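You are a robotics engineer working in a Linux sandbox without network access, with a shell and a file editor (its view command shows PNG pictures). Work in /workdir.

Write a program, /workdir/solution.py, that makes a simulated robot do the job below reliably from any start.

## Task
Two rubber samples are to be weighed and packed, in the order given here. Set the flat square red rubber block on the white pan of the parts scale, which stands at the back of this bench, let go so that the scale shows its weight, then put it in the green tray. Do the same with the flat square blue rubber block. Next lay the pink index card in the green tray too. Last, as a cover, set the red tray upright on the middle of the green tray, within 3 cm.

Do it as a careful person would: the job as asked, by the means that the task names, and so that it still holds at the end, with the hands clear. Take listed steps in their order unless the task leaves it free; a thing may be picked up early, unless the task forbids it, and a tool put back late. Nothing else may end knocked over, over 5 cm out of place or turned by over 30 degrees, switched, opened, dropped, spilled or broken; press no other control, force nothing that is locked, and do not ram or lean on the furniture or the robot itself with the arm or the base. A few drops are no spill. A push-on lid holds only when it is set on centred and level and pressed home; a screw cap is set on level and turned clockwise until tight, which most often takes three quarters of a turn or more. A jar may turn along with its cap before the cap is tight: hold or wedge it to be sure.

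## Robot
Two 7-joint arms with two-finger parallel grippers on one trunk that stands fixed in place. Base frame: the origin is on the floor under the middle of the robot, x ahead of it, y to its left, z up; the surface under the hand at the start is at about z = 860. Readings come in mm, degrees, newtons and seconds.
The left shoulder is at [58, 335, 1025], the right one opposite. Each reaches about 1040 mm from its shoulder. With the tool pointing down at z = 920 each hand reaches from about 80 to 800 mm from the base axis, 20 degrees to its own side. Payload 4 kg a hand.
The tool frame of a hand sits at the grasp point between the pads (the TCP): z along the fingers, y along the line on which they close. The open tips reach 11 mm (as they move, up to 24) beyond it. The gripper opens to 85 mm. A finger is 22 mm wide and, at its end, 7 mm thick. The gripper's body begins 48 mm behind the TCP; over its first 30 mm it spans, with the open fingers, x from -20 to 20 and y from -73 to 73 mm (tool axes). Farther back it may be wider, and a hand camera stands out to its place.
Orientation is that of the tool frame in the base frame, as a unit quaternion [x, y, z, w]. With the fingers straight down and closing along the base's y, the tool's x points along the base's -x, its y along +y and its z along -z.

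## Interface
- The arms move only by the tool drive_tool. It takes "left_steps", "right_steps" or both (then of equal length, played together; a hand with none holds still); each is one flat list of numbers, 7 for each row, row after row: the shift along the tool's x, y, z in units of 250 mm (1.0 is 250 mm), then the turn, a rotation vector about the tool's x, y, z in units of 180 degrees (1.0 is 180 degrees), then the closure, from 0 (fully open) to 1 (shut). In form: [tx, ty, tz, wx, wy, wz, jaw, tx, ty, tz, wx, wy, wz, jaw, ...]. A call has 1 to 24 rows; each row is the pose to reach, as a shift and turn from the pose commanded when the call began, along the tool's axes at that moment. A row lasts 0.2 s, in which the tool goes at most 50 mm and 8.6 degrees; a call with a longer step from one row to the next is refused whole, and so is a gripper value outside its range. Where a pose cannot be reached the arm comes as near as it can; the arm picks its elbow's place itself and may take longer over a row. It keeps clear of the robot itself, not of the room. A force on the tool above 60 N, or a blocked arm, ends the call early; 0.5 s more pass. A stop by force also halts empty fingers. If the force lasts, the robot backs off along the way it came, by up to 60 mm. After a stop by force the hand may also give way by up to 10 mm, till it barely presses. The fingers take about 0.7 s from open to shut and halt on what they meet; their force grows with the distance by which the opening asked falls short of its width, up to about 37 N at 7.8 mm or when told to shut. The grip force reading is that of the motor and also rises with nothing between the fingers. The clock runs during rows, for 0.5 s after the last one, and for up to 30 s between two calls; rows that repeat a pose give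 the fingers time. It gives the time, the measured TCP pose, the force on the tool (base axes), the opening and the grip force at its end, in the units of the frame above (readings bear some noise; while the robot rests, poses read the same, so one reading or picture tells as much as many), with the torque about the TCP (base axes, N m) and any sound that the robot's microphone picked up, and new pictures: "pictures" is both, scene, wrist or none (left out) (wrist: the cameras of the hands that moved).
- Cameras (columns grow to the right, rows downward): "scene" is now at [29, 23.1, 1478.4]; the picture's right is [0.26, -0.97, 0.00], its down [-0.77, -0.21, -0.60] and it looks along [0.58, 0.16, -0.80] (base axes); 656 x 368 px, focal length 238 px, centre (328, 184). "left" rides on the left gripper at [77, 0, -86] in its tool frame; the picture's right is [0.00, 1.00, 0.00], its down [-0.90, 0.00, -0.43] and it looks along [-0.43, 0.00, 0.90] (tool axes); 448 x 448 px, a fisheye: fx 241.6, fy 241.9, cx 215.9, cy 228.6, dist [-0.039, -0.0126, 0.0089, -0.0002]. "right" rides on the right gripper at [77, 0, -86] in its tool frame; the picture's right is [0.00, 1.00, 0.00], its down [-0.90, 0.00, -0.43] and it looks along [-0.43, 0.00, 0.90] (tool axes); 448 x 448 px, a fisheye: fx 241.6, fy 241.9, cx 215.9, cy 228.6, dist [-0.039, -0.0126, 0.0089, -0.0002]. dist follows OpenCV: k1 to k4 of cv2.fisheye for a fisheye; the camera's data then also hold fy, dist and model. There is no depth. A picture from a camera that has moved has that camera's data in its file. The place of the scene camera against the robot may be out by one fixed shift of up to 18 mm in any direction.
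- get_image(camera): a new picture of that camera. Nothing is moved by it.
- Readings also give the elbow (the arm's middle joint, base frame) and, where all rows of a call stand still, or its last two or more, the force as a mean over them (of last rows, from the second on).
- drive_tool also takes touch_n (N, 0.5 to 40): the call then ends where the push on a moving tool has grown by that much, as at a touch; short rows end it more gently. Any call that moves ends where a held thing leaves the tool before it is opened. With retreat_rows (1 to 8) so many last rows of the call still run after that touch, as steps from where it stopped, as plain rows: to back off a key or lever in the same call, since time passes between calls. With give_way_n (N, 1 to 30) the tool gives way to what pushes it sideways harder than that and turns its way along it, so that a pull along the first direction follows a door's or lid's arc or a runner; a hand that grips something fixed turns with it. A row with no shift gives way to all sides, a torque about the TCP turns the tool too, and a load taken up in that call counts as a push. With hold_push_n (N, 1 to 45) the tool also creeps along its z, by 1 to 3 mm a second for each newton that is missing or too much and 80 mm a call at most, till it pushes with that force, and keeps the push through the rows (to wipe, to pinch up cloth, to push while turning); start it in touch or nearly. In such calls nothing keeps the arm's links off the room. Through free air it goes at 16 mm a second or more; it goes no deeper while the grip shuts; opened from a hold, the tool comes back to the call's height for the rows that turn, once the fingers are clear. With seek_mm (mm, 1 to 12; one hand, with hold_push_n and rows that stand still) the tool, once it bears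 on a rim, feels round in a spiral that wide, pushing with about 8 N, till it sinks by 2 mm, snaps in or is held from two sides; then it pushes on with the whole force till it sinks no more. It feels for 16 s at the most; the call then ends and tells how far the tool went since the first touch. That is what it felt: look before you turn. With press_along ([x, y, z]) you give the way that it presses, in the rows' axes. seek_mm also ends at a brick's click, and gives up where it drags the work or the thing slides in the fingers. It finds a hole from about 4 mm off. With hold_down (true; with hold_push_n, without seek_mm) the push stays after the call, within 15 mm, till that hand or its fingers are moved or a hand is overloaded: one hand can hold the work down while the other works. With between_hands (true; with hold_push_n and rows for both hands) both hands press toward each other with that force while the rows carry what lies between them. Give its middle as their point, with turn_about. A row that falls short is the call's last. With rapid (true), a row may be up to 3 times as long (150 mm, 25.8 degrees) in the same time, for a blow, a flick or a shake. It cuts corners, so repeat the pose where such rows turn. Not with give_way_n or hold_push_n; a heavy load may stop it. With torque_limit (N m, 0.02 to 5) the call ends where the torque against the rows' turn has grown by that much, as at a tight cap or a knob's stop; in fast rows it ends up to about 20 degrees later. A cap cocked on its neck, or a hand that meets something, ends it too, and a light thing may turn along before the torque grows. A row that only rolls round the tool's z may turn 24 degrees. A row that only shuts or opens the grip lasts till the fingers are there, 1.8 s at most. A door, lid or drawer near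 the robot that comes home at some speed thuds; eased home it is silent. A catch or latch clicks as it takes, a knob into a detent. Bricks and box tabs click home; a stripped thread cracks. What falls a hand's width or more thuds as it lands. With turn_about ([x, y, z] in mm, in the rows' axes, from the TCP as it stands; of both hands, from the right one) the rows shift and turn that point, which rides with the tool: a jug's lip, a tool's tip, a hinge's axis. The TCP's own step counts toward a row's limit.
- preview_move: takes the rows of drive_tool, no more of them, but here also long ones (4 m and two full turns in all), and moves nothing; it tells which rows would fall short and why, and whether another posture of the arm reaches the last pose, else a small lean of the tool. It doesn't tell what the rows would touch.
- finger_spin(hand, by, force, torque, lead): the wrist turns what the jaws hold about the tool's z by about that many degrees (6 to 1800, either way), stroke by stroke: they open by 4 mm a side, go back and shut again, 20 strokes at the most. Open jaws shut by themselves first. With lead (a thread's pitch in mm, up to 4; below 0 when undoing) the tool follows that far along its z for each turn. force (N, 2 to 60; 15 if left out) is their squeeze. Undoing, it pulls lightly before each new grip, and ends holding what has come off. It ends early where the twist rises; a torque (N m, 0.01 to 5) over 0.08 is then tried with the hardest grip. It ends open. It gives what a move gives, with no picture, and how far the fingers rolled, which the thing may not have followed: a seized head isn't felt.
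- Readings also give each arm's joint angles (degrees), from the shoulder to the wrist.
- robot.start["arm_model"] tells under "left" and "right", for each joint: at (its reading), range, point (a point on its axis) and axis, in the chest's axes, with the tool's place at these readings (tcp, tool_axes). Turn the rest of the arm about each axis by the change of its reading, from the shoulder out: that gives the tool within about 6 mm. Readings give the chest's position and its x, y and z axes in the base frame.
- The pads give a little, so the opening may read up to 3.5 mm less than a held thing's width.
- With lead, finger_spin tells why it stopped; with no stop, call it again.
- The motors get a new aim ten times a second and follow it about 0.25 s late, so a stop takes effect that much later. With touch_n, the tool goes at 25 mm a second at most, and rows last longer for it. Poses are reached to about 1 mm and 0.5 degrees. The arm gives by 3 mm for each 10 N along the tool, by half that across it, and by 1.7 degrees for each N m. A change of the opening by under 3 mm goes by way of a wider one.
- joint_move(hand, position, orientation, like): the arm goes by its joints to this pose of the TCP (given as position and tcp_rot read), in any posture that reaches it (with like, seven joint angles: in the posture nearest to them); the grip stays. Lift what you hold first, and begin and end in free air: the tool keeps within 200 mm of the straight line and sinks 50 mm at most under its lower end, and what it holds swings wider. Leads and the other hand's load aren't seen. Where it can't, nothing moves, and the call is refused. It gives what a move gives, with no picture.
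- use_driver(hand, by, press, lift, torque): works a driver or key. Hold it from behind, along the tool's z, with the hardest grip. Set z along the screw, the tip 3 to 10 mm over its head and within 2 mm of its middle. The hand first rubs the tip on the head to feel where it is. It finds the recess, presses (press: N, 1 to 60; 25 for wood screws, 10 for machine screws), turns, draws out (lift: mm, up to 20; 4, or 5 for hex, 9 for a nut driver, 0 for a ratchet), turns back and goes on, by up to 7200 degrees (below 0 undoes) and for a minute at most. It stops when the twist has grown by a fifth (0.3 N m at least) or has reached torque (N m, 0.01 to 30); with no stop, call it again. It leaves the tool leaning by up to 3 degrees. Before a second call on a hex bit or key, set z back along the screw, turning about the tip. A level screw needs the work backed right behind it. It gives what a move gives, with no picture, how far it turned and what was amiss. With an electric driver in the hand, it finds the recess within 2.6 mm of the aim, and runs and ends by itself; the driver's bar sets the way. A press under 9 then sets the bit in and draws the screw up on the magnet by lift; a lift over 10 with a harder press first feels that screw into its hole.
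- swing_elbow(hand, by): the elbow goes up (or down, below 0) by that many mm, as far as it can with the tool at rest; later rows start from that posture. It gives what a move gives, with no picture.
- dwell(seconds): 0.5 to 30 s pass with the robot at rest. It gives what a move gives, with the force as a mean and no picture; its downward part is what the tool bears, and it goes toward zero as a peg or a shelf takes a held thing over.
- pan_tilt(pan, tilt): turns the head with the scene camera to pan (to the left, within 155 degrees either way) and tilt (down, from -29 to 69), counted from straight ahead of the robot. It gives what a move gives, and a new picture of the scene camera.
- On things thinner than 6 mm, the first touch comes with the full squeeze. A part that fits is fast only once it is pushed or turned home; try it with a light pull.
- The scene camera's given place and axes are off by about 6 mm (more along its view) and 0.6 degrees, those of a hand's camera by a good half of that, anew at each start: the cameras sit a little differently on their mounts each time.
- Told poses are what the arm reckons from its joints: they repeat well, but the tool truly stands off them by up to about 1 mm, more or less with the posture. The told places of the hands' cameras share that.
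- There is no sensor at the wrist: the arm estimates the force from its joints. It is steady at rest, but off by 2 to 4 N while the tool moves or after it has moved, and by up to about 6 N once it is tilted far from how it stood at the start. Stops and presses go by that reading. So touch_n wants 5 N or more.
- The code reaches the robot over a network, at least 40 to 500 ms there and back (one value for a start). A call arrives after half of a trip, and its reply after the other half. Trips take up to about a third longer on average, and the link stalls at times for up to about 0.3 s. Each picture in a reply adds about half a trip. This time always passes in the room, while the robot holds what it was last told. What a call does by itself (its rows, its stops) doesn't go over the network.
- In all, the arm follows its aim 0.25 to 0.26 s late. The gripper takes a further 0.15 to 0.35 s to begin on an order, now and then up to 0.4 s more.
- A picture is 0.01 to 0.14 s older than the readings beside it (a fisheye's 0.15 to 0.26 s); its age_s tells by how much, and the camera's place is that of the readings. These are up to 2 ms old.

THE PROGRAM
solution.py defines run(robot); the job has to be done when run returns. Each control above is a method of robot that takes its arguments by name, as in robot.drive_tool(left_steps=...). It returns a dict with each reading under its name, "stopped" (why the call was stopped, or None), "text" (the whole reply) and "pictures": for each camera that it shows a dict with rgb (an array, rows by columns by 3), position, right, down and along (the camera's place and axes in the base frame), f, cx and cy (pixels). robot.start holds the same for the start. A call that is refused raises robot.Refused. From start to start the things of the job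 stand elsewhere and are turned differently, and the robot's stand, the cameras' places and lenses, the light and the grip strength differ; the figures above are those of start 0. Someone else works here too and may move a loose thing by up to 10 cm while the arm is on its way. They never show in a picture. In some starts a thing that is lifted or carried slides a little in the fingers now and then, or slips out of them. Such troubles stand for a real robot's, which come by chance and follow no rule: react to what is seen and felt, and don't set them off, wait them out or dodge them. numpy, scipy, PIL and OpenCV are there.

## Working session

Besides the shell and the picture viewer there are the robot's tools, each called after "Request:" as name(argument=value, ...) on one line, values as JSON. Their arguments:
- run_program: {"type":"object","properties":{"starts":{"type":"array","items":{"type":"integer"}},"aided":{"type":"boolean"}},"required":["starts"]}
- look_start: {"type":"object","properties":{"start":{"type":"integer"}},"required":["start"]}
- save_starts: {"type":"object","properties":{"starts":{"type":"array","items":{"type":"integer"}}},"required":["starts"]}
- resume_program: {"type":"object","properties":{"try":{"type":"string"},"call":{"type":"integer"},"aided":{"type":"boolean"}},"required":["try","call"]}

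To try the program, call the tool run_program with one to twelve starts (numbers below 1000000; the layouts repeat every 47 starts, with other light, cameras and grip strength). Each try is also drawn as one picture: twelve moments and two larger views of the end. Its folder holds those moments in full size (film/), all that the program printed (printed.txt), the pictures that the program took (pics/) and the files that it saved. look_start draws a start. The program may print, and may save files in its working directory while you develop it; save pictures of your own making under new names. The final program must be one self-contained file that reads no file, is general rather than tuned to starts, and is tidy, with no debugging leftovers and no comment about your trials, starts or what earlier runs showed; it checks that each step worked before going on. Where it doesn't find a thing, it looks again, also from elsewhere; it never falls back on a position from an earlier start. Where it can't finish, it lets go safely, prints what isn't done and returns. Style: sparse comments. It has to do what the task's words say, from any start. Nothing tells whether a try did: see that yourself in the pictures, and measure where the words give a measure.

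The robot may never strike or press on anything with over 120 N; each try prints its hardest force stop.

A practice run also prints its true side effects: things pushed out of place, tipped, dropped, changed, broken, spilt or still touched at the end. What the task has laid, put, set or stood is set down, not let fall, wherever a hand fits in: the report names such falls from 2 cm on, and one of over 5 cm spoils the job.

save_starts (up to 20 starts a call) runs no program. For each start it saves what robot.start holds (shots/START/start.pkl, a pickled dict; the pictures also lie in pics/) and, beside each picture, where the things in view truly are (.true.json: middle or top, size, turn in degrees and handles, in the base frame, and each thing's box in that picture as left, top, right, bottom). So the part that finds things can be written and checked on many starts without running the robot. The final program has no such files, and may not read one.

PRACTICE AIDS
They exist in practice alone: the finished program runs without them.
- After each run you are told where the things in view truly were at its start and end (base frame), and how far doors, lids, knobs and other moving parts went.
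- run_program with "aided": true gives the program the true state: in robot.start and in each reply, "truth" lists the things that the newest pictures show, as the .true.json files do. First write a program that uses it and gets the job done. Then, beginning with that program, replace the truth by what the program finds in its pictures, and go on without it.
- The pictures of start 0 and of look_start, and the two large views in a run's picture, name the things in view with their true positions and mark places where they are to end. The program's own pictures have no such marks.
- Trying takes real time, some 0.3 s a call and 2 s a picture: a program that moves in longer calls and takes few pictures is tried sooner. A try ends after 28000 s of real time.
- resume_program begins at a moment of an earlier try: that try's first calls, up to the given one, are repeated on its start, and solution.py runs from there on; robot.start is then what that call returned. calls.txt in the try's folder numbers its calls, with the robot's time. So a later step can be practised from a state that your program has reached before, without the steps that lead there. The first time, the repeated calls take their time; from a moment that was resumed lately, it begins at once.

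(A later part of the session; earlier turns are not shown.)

```bash
cd /workdir && sed -n 1,620p solution.py
```

```text
"""Weighs two rubber blocks, packs them and an index card in the green tray, and covers it with the red tray.

Lengths are mm, angles degrees, and poses 4 x 4 matrices in the base frame. The left hand does the work.
"""
import collections
import contextlib
import functools
import itertools
import math

import cv2
import numpy as np
from scipy import ndimage
from scipy.spatial.transform import Rotation

BENCH = 860.0
SHOULDER = np.array([60.0, 335.0, 1025.0])
WRIST_TO_TCP = 309.5
NEAREST, FARTHEST = 250.0, 728.0
FULL_OPENING = 85.0
WALL = 4.0
UP = np.array([0.0, 0.0, 1.0])


class Setback(Exception):
    """A step went wrong in a way that a fresh look and another attempt may cure."""


# ---------------------------------------------------------------- geometry

def pose(position=(0, 0, 0), yaw=0.0, turn=None):
    T = np.eye(4)
    T[:3, :3] = Rotation.from_rotvec((0, 0, yaw) if turn is None else turn, degrees=True).as_matrix()
    T[:3, 3] = position
    return T


def shifted(T, by):
    T = T.copy()
    T[..., :3, 3] += by
    return T


def apply(T, points):
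    return points @ np.swapaxes(T[..., :3, :3], -1, -2) + (T[:3, 3] if T.ndim == 2 else T[..., None, :3, 3])


def inverse(T):
    return np.linalg.inv(T)


def norm(v):
    return np.linalg.norm(v, axis=-1)


def yaw_of(T):
    return np.degrees(np.arctan2(T[..., 1, 0], T[..., 0, 0]))


def tilt_of(T):
    return np.degrees(np.arccos(np.clip(np.abs(T[..., 2, 2]), 0, 1)))


def upward(across):
    """The direction nearest to straight up that is square to the given one."""
    up = UP - across[2] * across
    return up / norm(up)


def wrap(angle, period=360.0):
    return (angle + period / 2) % period - period / 2


def difference(A, B):
    """Distance and angle between two poses."""
    return norm(A[:3, 3] - B[:3, 3]), math.degrees(Rotation.from_matrix(A[:3, :3].T @ B[:3, :3]).magnitude())


def leaning(lean):
    """The rotation that swings a downward axis by |lean| toward the horizontal direction of lean."""
    lean = np.asarray(lean, float)
    axis = np.stack([lean[..., 1], -lean[..., 0], np.zeros(lean.shape[:-1])], -1)
    return Rotation.from_rotvec(axis.reshape(-1, 3), degrees=True).as_matrix().reshape(lean.shape[:-1] + (3, 3))


def tool_pose(q):
    """Tool pose from (x, y, z, heading, lean x, lean y); at heading 0 the camera is on the robot's side."""
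    q = np.asarray(q, float)
    c, s = np.cos(np.radians(q[..., 3])), np.sin(np.radians(q[..., 3]))
    T = np.zeros(q.shape[:-1] + (4, 4))
    T[..., 0, 0], T[..., 0, 1], T[..., 1, 0], T[..., 1, 1], T[..., 2, 2], T[..., 3, 3] = -c, -s, -s, c, -1, 1
    T[..., :3, :3] = leaning(q[..., 4:]) @ T[..., :3, :3]
    T[..., :3, 3] = q[..., :3]
    return T


def wrist_offset(T):
    return T[..., :3, 3] - WRIST_TO_TCP * T[..., :3, 2] - SHOULDER


def azimuth(T):
    offset = wrist_offset(T)
    return np.degrees(np.arctan2(offset[..., 1], offset[..., 0]))


def tool_coordinates(T, near=None):
    """Inverse of tool_pose. The heading is the one within the last joint's travel, or the one nearest to near."""
    z = T[..., :3, 2]
    flat = np.maximum(norm(z[..., :2]), 1e-9)
    lean = z[..., :2] * (np.degrees(np.arctan2(flat, -z[..., 2])) / flat)[..., None]
    level = leaning(-lean) @ T[..., :3, :3]
    near = azimuth(T) + 180 if near is None else near
    heading = near + wrap(yaw_of(level) + 180 - near)
    return np.concatenate([T[..., :3, 3], np.asarray(heading)[..., None], lean], -1)


def within_reach(T, farthest=FARTHEST):
    """The poses, leant outward about the TCP just as far as the arm needs to reach them."""
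    T = np.array(T)
    stack = T.reshape(-1, 4, 4)
    for _ in range(30):
        offset = wrist_offset(stack)
        excess = norm(offset) - farthest
        over = (excess > 0) & (tilt_of(stack) < 64)
        if not over.any():
            break
        lean = offset[over, :2] * (np.minimum(excess[over] / 5.5 + 0.1, 5) / norm(offset[over, :2]))[:, None]
        stack[over, :3, :3] = leaning(lean) @ stack[over, :3, :3]
    return T


# ---------------------------------------------------------------- shapes

def box_corners(low, high):
    return np.array(list(itertools.product(*zip(low, high))), float)


def box_points(low, high, spacing):
    """Points spread over the surface of a box."""
    axes = [np.linspace(a, b, 1 + math.ceil((b - a) / spacing)) for a, b in zip(low, high)]
    points = np.stack(np.meshgrid(*axes), -1).reshape(-1, 3)
    return points[(np.isclose(points, low) | np.isclose(points, high)).any(1)]


def box_distance(points, low, high):
    beyond = np.maximum(np.asarray(low) - points, points - np.asarray(high))
    return norm(np.maximum(beyond, 0)) + np.minimum(beyond.max(-1), 0)


def tip_reach(opening):
    """How far the fingertips stand out beyond the TCP."""
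    return math.sqrt(57.15 ** 2 - (opening / 2 - 5) ** 2) - 32.1


def finger_boxes(opening):
    """Boxes round one finger and its linkage, in the tool's frame."""
    y, z = opening / 2, tip_reach(opening)
    return [((-11, y, z - 14), (11, y + 7.5, z)),
            ((-11, y, z - 26), (11, y + 11, z - 14)),
            ((-13, y, z - 38), (13, y + 16, z - 26)),
            ((-18, y * 0.8, z - 60), (18, y + 31, z - 38)),
            ((-20, 0, -100), (20, 62 + y / 4, z - 60))]


def hand_boxes(opening):
    finger = finger_boxes(opening)
    mirrored = [((a[0], -b[1], a[2]), (b[0], -a[1], b[2])) for a, b in finger]
    palm, camera, wrist = ((-36, -40, -150), (36, 40, -66)), ((35, -24, -130), (102, 24, -68)), \
        ((-47, -47, -300), (82, 47, -150))
    return finger + mirrored + [palm, camera, wrist]


class Thing:
    """A box-shaped part of the job. Its frame sits in the middle of its underside, x along its length."""

    def __init__(self, name, colour, size, corner=0.0, wall=0.0):
        self.name, self.colour, self.size, self.wall = name, colour, np.array(size, float), wall
        self.low, self.high = self.size * (-0.5, -0.5, 0), self.size * (0.5, 0.5, 1)
        self.middle = self.size * (0, 0, 0.5)
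        self.period = 90.0 if size[0] == size[1] else 180.0
        angles = np.radians(np.arange(4)[:, None] * 90 + (np.array([0, 45, 90]) if corner else 45)).ravel()
        signs = np.repeat([[1, 1], [-1, 1], [-1, -1], [1, -1]], len(angles) // 4, 0)
        ring = signs * (self.high[:2] - corner) + corner * np.column_stack([np.cos(angles), np.sin(angles)])
        foot = 3.5 if size[2] > 5 else 0  # the lowest part of a side is lost in its own shadow
        self.vertices = np.array([[x, y, z] for z in (foot, size[2]) for x, y in ring])
        self.points = box_points(self.low, self.high, 16)
        self.pose = self.last_spot = None
        self.views = []  # the views in which a search found it
        self.fell, self.nudges = False, 0

    @property
    def level(self):
        return self.pose[2, 2] > 0.999

    @property
    def foot(self):
        points = apply(self.pose, self.points)
        return points[points[:, 2] < points[:, 2].min() + 3].mean(0)

    def flipped(self, T):
        return T @ pose(self.size * UP, turn=(180, 0, 0))

    def lies_within(self, frame, half_size):
        return (np.abs(apply(inverse(frame) @ self.pose, self.vertices)[:, :2]) < half_size).all()

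    def contains(self, point):
        return self.pose is not None and (np.abs(apply(inverse(self.pose), point)[:2]) < self.high[:2]).all()

    def distance(self, points):
        local = apply(inverse(self.pose), points)
        distance = box_distance(local, self.low, self.high)
        if self.wall:
            hollow = box_distance(local, self.low + self.wall, self.high + (-self.wall, -self.wall, 500))
            distance = np.maximum(distance, -hollow)
        return distance


# ---------------------------------------------------------------- seeing

HUES = {"red": (-18, 16, 0.24), "blue": (200, 240, 0.26), "green": (95, 175, 0.14), "yellow": (44, 78, 0.12)}
GLARE = 228  # the bench's brightness from which on pale things begin to burn out
CHANNEL_MIXES = {"red": (1, -0.5, -0.5), "blue": (-0.7, -0.3, 1), "green": (-0.6, 1, -0.4), "pink": (0.9, -1, 0.7)}


def small_motion(x):
    return pose(x[:3], turn=x[3:])


class View:
    """A picture and its camera. Colours are scaled so that the bench is (1, 1, 1)."""

    def __init__(self, picture, correction, tool=None, opening=FULL_OPENING):
        self.picture, self.correction = picture, correction
        self.told = np.eye(4)
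        self.told[:3] = np.column_stack([picture[k] for k in ("right", "down", "along", "position")])
        self.told[:3, :3] = Rotation.from_matrix(self.told[:3, :3]).as_matrix()
        self.focal = np.array([picture["f"], picture.get("fy", picture["f"])])
        self.centre = np.array([picture["cx"], picture["cy"]])
        self.distortion = picture.get("dist")
        self.raw = np.asarray(picture["rgb"], np.float32)
        self.shape = self.raw.shape[:2]
        self.blocked = self.blind_parts(tool, opening)
        self.white = self.bench_colour()
        self.glaring = self.white[1] > GLARE
        self.image = self.raw / self.white
        self.hsv = cv2.cvtColor(cv2.GaussianBlur(self.image, (0, 0), 0.8), cv2.COLOR_RGB2HSV)
        self.masks = {}

    @property
    def camera(self):
        return self.told @ small_motion(self.correction)

    def project(self, points, camera=None):
        camera = self.camera if camera is None else camera
        local = (points - camera[:3, 3]) @ camera[:3, :3]
        off_axis = np.maximum(norm(local[..., :2]), 1e-9)
        angle = np.minimum(np.arctan2(off_axis, local[..., 2]), 1.45)
        radius = np.tan(angle) if self.distortion is None else self.distort(angle)
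        return local[..., :2] * (radius / off_axis)[..., None] * self.focal + self.centre

    def distort(self, angle):
        return angle * (1 + sum(k * angle ** (2 * i + 2) for i, k in enumerate(self.distortion)))

    def on_plane(self, pixels, height):
        """Where the rays through the pixels meet a level plane."""
        offset = (np.asarray(pixels, float) - self.centre) / self.focal
        radius = np.maximum(norm(offset), 1e-9)
        angles = np.linspace(0, 1.45, 300)
        angle = np.arctan(radius) if self.distortion is None else np.interp(radius, self.distort(angles), angles)
        rays = np.concatenate([offset * (np.sin(angle) / radius)[..., None], np.cos(angle)[..., None]], -1)
        camera = self.camera
        rays = rays @ camera[:3, :3].T
        return camera[:3, 3] + rays * ((height - camera[2, 3]) / np.minimum(rays[..., 2], -0.02))[..., None]

    def sample(self, layer, pixels, outside=0, smooth=False):
        return ndimage.map_coordinates(layer, [pixels[..., 1], pixels[..., 0]], order=int(smooth), cval=outside)

    def pixels_per_mm(self, point):
        return self.focal[0] / norm(point - self.camera[:3, 3])

    def silhouette(self, points):
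        mask = np.zeros(self.shape, np.uint8)
        cv2.fillConvexPoly(mask, cv2.convexHull(self.project(points).round().astype(np.int32)), 1)
        return mask > 0

    def blind_parts(self, tool, opening):
        blocked = np.zeros(self.shape, bool)
        if self.distortion is not None:
            blocked |= ndimage.binary_opening(self.raw.max(2) < 14, iterations=3)
        if tool is not None and self.distortion is None:
            for box in hand_boxes(opening):
                blocked |= self.silhouette(apply(tool, box_corners(*box)))
        elif tool is not None:
            hand, window = np.zeros((2, *self.shape), bool)
            for low, high in hand_boxes(opening)[:-2]:
                cuts = np.linspace(low[1], high[1], 5)
                for a, b in zip(cuts, cuts[1:]):
                    part = hand if a * b or high[2] < -62 or opening < 60 else window
                    part |= self.silhouette(apply(tool, box_corners((low[0], a, low[2]), (high[0], b, high[2]))))
            smooth = cv2.GaussianBlur(self.raw, (0, 0), 1)
            black = (self.raw.max(2) < 75) & (smooth[..., 1] < 1.15 * smooth[..., ::2].max(2) + 4)
            black = ndimage.binary_closing(ndimage.binary_opening(black), iterations=3)
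            blocked |= ndimage.binary_erosion(hand, iterations=8, border_value=1)
            blocked |= ndimage.binary_dilation(hand | window, iterations=10) & black
        return ndimage.binary_dilation(blocked, iterations=3)

    def hide(self, thing, T):
        """Marks what a held thing covers as blind."""
        covered = np.zeros(self.shape, np.uint8)
        cv2.fillPoly(covered, [outline(self, thing, T)[1].round().astype(np.int32)], 1)
        self.blocked |= ndimage.binary_dilation(covered, iterations=4)
        self.masks = {}

    def hide_arm(self, joints):
        for a, b in zip(joints, joints[1:]):
            for point in np.linspace(a, b, 10):
                self.blocked |= self.silhouette(point + box_corners((-42,) * 3, (42,) * 3))

    def washes_out(self, thing):
        return self.glaring and thing.colour == "pink"

    def bench_colour(self):
        pixels = np.stack(np.meshgrid(np.arange(0, self.shape[1], 3), np.arange(0, self.shape[0], 3)), -1)
        spots, colours = self.on_plane(pixels, BENCH), self.raw[::3, ::3]
        grey = (np.ptp(colours, axis=-1) < 0.22 * colours.max(-1)) & (colours.max(-1) > 70) & ~self.blocked[::3, ::3]
        near = grey & (np.abs(spots[..., 0] - 650) < 450) & (np.abs(spots[..., 1] - 70) < 230)
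        colours = colours[near if near.sum() > 300 else grey]
        if len(colours) < 50:
            return np.full(3, 200, np.float32)
        brightness = colours.sum(1)
        colours = colours[brightness > 0.72 * np.percentile(brightness, 75)]
        greenish = colours[:, 1] / colours.sum(1)
        return np.median(colours[greenish >= np.percentile(greenish, 35)], 0).astype(np.float32)

    def mask(self, colour):
        if colour not in self.masks:
            hue, saturation, value = np.moveaxis(self.hsv, 2, 0)
            if colour == "pink":
                red, green, blue = np.moveaxis(cv2.GaussianBlur(self.image, (0, 0), 1.0), 2, 0)
                magenta = (np.minimum(red, blue) - green > 0.022) & (value > 0.85)
                glaring = (np.maximum(red, blue) - green > 0.04) & (green > 1.0) & (self.raw.max(2) > 245) \
                    & (blue - green > -0.03)
                mask = (magenta | glaring) & (saturation < 0.34)
            else:
                lowest, highest, least = HUES[colour]
                mask = ((hue - lowest) % 360 < highest - lowest) & (saturation > least) & (saturation * value > 0.04)
            self.masks[colour] = (mask & ~self.blocked).astype(np.uint8)
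        return self.masks[colour]

    def share_without(self, thing):
        """How much of the place where a thing should show is seen to lack its colour."""
        coloured = ndimage.binary_dilation(self.mask(thing.colour), iterations=2)
        return self.sample(~self.blocked & ~coloured, self.project(apply(thing.pose, thing.points))).mean()

    def blobs(self, colour, least_pixels=8):
        mask = self.mask(colour)
        if colour == "pink":
            mask = cv2.morphologyEx(mask, cv2.MORPH_OPEN, np.ones((3, 3), np.uint8))
        mask = cv2.morphologyEx(mask, cv2.MORPH_CLOSE, np.ones((3, 3), np.uint8))
        contours, _ = cv2.findContours(mask, cv2.RETR_EXTERNAL, cv2.CHAIN_APPROX_NONE)
        return [c[:, 0].astype(float) for c in contours if cv2.contourArea(c) >= least_pixels]


def outline(view, thing, T):
    """Points on the thing's silhouette (in its own frame), their pixels, and outward normals in the picture."""
    origin, corners = view.camera[:3, 3], apply(T, thing.vertices)
    ahead = ((corners - origin) / norm(corners - origin)[:, None]).mean(0)
    across = np.linalg.svd(ahead[None])[2][1:]
    flat = (corners - origin) @ across.T / np.maximum((corners - origin) @ ahead, 1)[:, None]
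    first = cv2.convexHull((flat * 1000).astype(np.float32), returnPoints=False)[:, 0]
    second = np.roll(first, -1)
    lengths = norm(view.project(corners[first]) - view.project(corners[second]))
    ends = np.concatenate([[0], np.cumsum(lengths + 1e-6)])
    count = int(np.clip(ends[-1] / 2, 24, 160))
    along = (np.arange(count) + 0.5) / count * ends[-1]
    edge = np.searchsorted(ends, along) - 1
    direction = thing.vertices[second[edge]] - thing.vertices[first[edge]]
    points = thing.vertices[first[edge]] + direction * ((along - ends[edge]) / np.diff(ends)[edge])[:, None]
    pixels = view.project(apply(T, points))
    tangents = view.project(apply(T, points + 0.01 * direction)) - pixels
    normals = tangents[:, ::-1] * (1, -1) / np.maximum(norm(tangents), 1e-9)[:, None]
    normals *= np.sign(((pixels - pixels.mean(0)) * normals).sum())
    return points, pixels, normals


class Edges:
    """Where the border of the thing's colour really runs, near its silhouette at the pose T."""

    def __init__(self, view, thing, T, span):
        points, pixels, normals = outline(view, thing, T)
        scale = view.pixels_per_mm(T[:3, 3])
        reach = max(2.5, span * scale)
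        steps = np.arange(-round(2 * reach) - 6, round(2 * reach) + 7) / 2
        lines = pixels[:, None] + steps[:, None] * normals[:, None]
        inside = view.sample(view.mask(thing.colour), lines) > 0
        blocked = view.sample(view.blocked.astype(np.uint8), lines, outside=1) > 0
        profile = view.sample(view.image @ np.float32(CHANNEL_MIXES[thing.colour]), lines, smooth=True)
        fall = -ndimage.gaussian_filter1d(profile, 1.5, axis=1, order=1)
        border = (inside[:, :-12] | inside[:, 2:-10]) & ~inside[:, 12:] & ~blocked[:, 12:] & ~blocked[:, :-12]
        score = border * fall[:, 6:-6] * np.exp(-0.5 * (steps[6:-6] / reach) ** 2)
        row, at = np.arange(len(points)), score.argmax(1) + 6
        before, peak, after = fall[row, at - 1], fall[row, at], fall[row, at + 1]
        offset = steps[at] + np.clip((after - before) / np.maximum(4 * (2 * peak - before - after), 1e-6), -0.5, 0.5)
        found = score.max(1) > 0.004
        middle = len(steps) // 2
        self.view, self.total = view, len(points)
        self.visible = (~blocked[:, middle - 6:middle + 7].any(1) | found).sum()
        self.tolerance = 0.9 + 0.7 * scale
        self.points, self.normals = points[found], normals[found]
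        self.pixels = (pixels + offset[:, None] * normals)[found]
        self.weights = np.where(self.points[:, 2] > thing.size[2] - 2.5, 1, 0.45)

    def errors(self, T, camera=None):
        offsets = self.view.project(apply(T, self.points), camera) - self.pixels
        return (offsets * self.normals).sum(1) * self.weights


def solve(errors, x, sigma, width, rounds=4):
    """Robust least squares with a zero-mean prior of spread sigma. Returns the solution and its spread."""
    x, free = np.array(x, float), np.flatnonzero(sigma)
    prior, steps = np.diag(1 / np.asarray(sigma, float)[free] ** 2), 0.01 * np.eye(len(x))[free]
    for _ in range(rounds):
        e = errors(x)
        J = np.column_stack([(errors(x + step) - e) / 0.01 for step in steps])
        weighted = J.T / (1 + (e / width) ** 2) / width ** 2
        covariance = np.linalg.inv(weighted @ J + prior)
        x[free] -= covariance @ (weighted @ e + prior @ x[free])
    spread = np.zeros(len(x))
    spread[free] = np.sqrt(np.diag(covariance))
    return x, spread


FLAT = (60, 60, 0, 0, 0, 40)


class Sighting:
    """The thing's model fitted to the views, from a guess; sigma is its freedom along and about the pivot's axes."""

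    def __init__(self, views, thing, guess, sigma=FLAT, spans=(25, 12, 5, 3), pivot=None):
        pivot = pose(apply(guess, thing.middle)) if pivot is None else pivot
        local = inverse(pivot) @ guess

        def placed(x):
            return pivot @ small_motion(x) @ local

        x = np.zeros(6)
        for span in spans:
            self.edges = [Edges(view, thing, placed(x), span) for view in views]
            width = max(0.8, span * views[-1].pixels_per_mm(pivot[:3, 3]) / 4)
            x, self.spread = solve(lambda x: np.concatenate([e.errors(placed(x)) for e in self.edges]), x, sigma, width)
        self.pose = placed(x)
        agreeing = sum((np.abs(e.errors(self.pose)) < e.tolerance).sum() for e in self.edges)
        visible = sum(e.visible for e in self.edges)
        self.support = agreeing / max(visible, 1)
        self.coverage = agreeing / sum(e.total for e in self.edges)
        self.score = self.support * self.coverage
        self.uncertainty = max(self.spread[:3].max(), math.radians(self.spread[3:].max()) * thing.size[0] / 2)

    def good(self, uncertainty=2.5, coverage=0.5):
        return self.support > 0.72 and self.coverage > coverage and self.uncertainty < uncertainty


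def in_work_area(point):
    return 120 < point[0] < 1120 and -480 < point[1] < 420


def sightings(view, thing, height=BENCH):
    """Fits of the thing, lying flat at that height, to each blob of its colour; the best comes first."""
    found = []
    for contour in view.blobs(thing.colour):
        spots = view.on_plane(contour, height + thing.size[2] * 0.6)
        (x, y), sides, yaw = cv2.minAreaRect(spots[:, :2].astype(np.float32))
        if not in_work_area((x, y)) or not 0.25 < np.prod(sides) / np.prod(thing.size[:2]) < 3.5:
            continue
        fits = [Sighting([view], thing, pose((x, y, height), yaw + turn))
                for turn in np.arange(0, thing.period, 45)]
        found.append(max(fits, key=lambda s: s.score))
    return sorted(found, key=lambda s: -s.score)


def calibrate(correction, seen):
    """The correction of a camera's mount that makes its (view, thing, pose) sightings agree best."""
    things = list(dict.fromkeys(thing for _, thing, _ in seen))
    centres = {t: np.median([T[:3, 3] for _, thing, T in seen if thing is t], 0) for t in things}
    strays = [norm(T[:3, 3] - centres[thing]) for _, thing, T in seen]
    seen = [sighting for sighting, stray in zip(seen, strays) if stray < max(16, 1.5 * np.median(strays))]
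    if len(seen) < 4:
        return correction
    base = {thing: T for _, thing, T in seen}
    edges = [(thing, Edges(view, thing, T @ pose(yaw=turns * thing.period), 3)) for view, thing, T in seen
             for turns in [round(float(yaw_of(base[thing]) - yaw_of(T)) / thing.period)]]

    def errors(x):
        mount = small_motion(x[:6])
        poses = {thing: shifted(T @ pose(yaw=turn), (dx, dy, 0))
                 for (thing, T), (dx, dy, turn) in zip(base.items(), x[6:].reshape(-1, 3))}
        return np.concatenate([e.errors(poses[thing], e.view.told @ mount) for thing, e in edges])

    x = np.concatenate([correction, np.zeros(3 * len(base))])
    for width in 6, 2, 0.8:
        x, _ = solve(errors, x, [2, 2, 2, 0.25, 0.25, 0.25] + [50, 50, 30] * len(base), width)
    return x[:6]


def align(views, things):
    """Corrects the mount of the views' camera so that things whose poses are known fall on their outlines."""
    correction = views[0].correction
    for span in (30, 15, 8, 5) if things else ():
        edges = [(thing, Edges(view, thing, thing.pose, span)) for view in views for thing in things]
        correction[:], _ = solve(
            lambda x: np.concatenate([e.errors(thing.pose, e.view.told @ small_motion(x)) for thing, e in edges]),
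            correction, (12, 12, 12, 0.6, 0.6, 0.6), max(0.6, span / 12))


PAN_TOP, PAN_HALF = BENCH + 38, 83.0
BUTTON_HEIGHT, BUTTON_PITCH, TARE_TO_PAN = BENCH + 60, 53.0, (179.5, -64.5)
SCALE_BOXES = [((-90, -90, -38), (90, 90, 0)), ((-275, 50, -38), (-85, 90, 42)),
               ((-275, 10, -38), (-85, 50, 68)), ((-275, -90, -38), (-85, 10, 112))]


def find_pan(view):
    """Pose of the scale's pan from the row of controls beside it: blue button, yellow button, red switch."""
    def spots(colour, height, widest):
        for contour in view.blobs(colour, 3):
            outline_on_panel = view.on_plane(contour, height)[:, :2].astype(np.float32)
            centre, radius = cv2.minEnclosingCircle(outline_on_panel)
            if 4 < radius < widest and in_work_area(centre):
                moments = cv2.moments(outline_on_panel)
                yield np.array([moments["m10"], moments["m01"]]) / moments["m00"]

    switches = list(spots("red", BUTTON_HEIGHT + 6, 24))
    for hold, tare in itertools.product(spots("blue", BUTTON_HEIGHT, 16), spots("yellow", BUTTON_HEIGHT, 16)):
        row = tare - hold
        if abs(norm(row) - BUTTON_PITCH) < 7 and any(norm(tare + row - s) < 18 for s in switches):
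            return pose((*tare, PAN_TOP), math.degrees(math.atan2(row[1], row[0]))) @ pose((*TARE_TO_PAN, 0))
    return None


class Clutter:
    """Heights of whatever stands on the bench: space is free where views saw bare bench behind it."""

    CELL = 8.0
    CORNER = np.array([80.0, -520.0])
    EDGE_YS = np.arange(120, 500, 2.0)

    def __init__(self):
        xs, self.ys = (np.arange(n) * self.CELL + start for n, start in zip((135, 130), self.CORNER))
        self.voxels = np.stack(np.meshgrid(xs, self.ys, BENCH + np.arange(5, 130, 10.0), indexing="ij"), -1)
        self.seen, self.bare = np.zeros((2, *self.voxels.shape[:3]), int)
        self.cleared = np.zeros(self.voxels.shape[:2], bool)
        self.edge_votes = np.zeros(len(self.EDGE_YS) - 1)

    @staticmethod
    def bare_pixels(view):
        slope = np.hypot(*np.gradient(np.log(cv2.GaussianBlur(view.image.mean(2), (0, 0), 1.1) + 0.05)))
        hue, saturation, value = np.moveaxis(view.hsv, 2, 0)
        stain = (hue > 44) & (hue < 70) & (value > 0.9)
        plain = (slope < 0.022) & ((saturation < 0.16) & (value > 0.62) & (value < 1.17) | stain) & ~view.blocked
        labels, count = ndimage.label(ndimage.binary_erosion(plain, iterations=3))
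        rows, columns = np.nonzero(labels)
        distances = norm(view.on_plane(np.column_stack([columns, rows]), BENCH) - view.camera[:3, 3])
        areas = np.bincount(labels[rows, columns], (distances / view.focal[0]) ** 2, count + 1)
        return ndimage.binary_dilation((areas > 7000)[labels], iterations=4) & plain

    def add(self, view):
        pixels = view.project(self.voxels)
        self.bare += view.sample(self.bare_pixels(view), pixels)
        self.seen += view.sample(~view.blocked & (view.hsv[..., 1] < 0.16) & (view.hsv[..., 2] > 0.85), pixels)

    def add_edge(self, view):
        """Collects evidence for where the light bench gives way to the darker floor on the left."""
        strip = np.stack(np.meshgrid(np.arange(280, 900, 8.0), self.EDGE_YS, [BENCH], indexing="ij"), -1)[:, :, 0]
        pixels = view.project(strip)
        usable = view.sample(~view.blocked & (view.hsv[..., 1] < 0.16), pixels) & (strip[..., 1] > view.camera[1, 3])
        falls = -np.diff(view.sample(view.hsv[..., 2], pixels, smooth=True), axis=1)
        self.edge_votes += (np.clip(falls, -0.1, 0.1) * (usable[:, 1:] & usable[:, :-1])).sum(0)

    @property
    def left_edge(self):
        return self.EDGE_YS[ndimage.gaussian_filter1d(self.edge_votes, 1).argmax()] + 1

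    def heights(self):
        solid = self.bare <= 0.3 * self.seen
        footing = solid[:, :, 0] & solid[:, :, 1] & ~self.cleared & (self.ys < self.left_edge - 30)
        footing = ndimage.binary_opening(footing, np.ones((3, 3)))
        columns = ndimage.grey_closing(solid.astype(np.uint8), size=(1, 1, 3))
        return BENCH + ndimage.grey_opening(np.cumprod(columns, 2).sum(2) * 10.0 * footing, size=(2, 2))

    def cells(self, points):
        cells = np.round((points[..., :2] - self.CORNER) / self.CELL).astype(int)
        return tuple(np.moveaxis(np.clip(cells, 0, np.array(self.cleared.shape) - 1), -1, 0))


# ---------------------------------------------------------------- things that lie anyhow

BOX_SIGNS = box_corners((-1, -1, -1), (1, 1, 1))
BOX_EDGES = np.array([(a, b) for a, b in itertools.combinations(range(8), 2) if b - a in (1, 2, 4) and not a & (b - a)])
EDGE_FACES = BOX_SIGNS[BOX_EDGES].mean(1)


class Chart:
    """A view redrawn from above at 1 px per mm round a spot, with the strength of its edges in each direction."""

    HALF, DIRECTIONS = 170, 12

    def __init__(self, view, thing, spot, lookalikes=()):
        self.thing, self.eye = thing, view.camera[:3, 3]
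        self.origin = np.array([spot[0] - self.HALF, spot[1] - self.HALF, BENCH + 20])
        span = np.arange(2 * self.HALF + 1)
        pixels = view.project(self.origin + np.stack(np.meshgrid(span, span, [0]), -1)[:, :, 0]).astype(np.float32)
        self.blind = view.sample(view.blocked.astype(np.uint8), pixels, outside=1) > 0
        self.colour = ndimage.binary_dilation(view.sample(view.mask(thing.colour), pixels) > 0, iterations=2)
        image = cv2.GaussianBlur(np.log(cv2.remap(view.image, pixels, None, cv2.INTER_LINEAR) + 0.15), (0, 0), 0.8)
        gy, gx = np.gradient(image, axis=(0, 1))
        known = self.blind.astype(np.uint8)
        for other in lookalikes:
            for inset in 0, other.wall:
                low, high = other.low + inset, other.high - (inset, inset, 0)
                for a, b in self.project(apply(other.pose, box_corners(low, high)))[BOX_EDGES].round().astype(int):
                    cv2.line(known, tuple(a.tolist()), tuple(b.tolist()), 1, 5)
```

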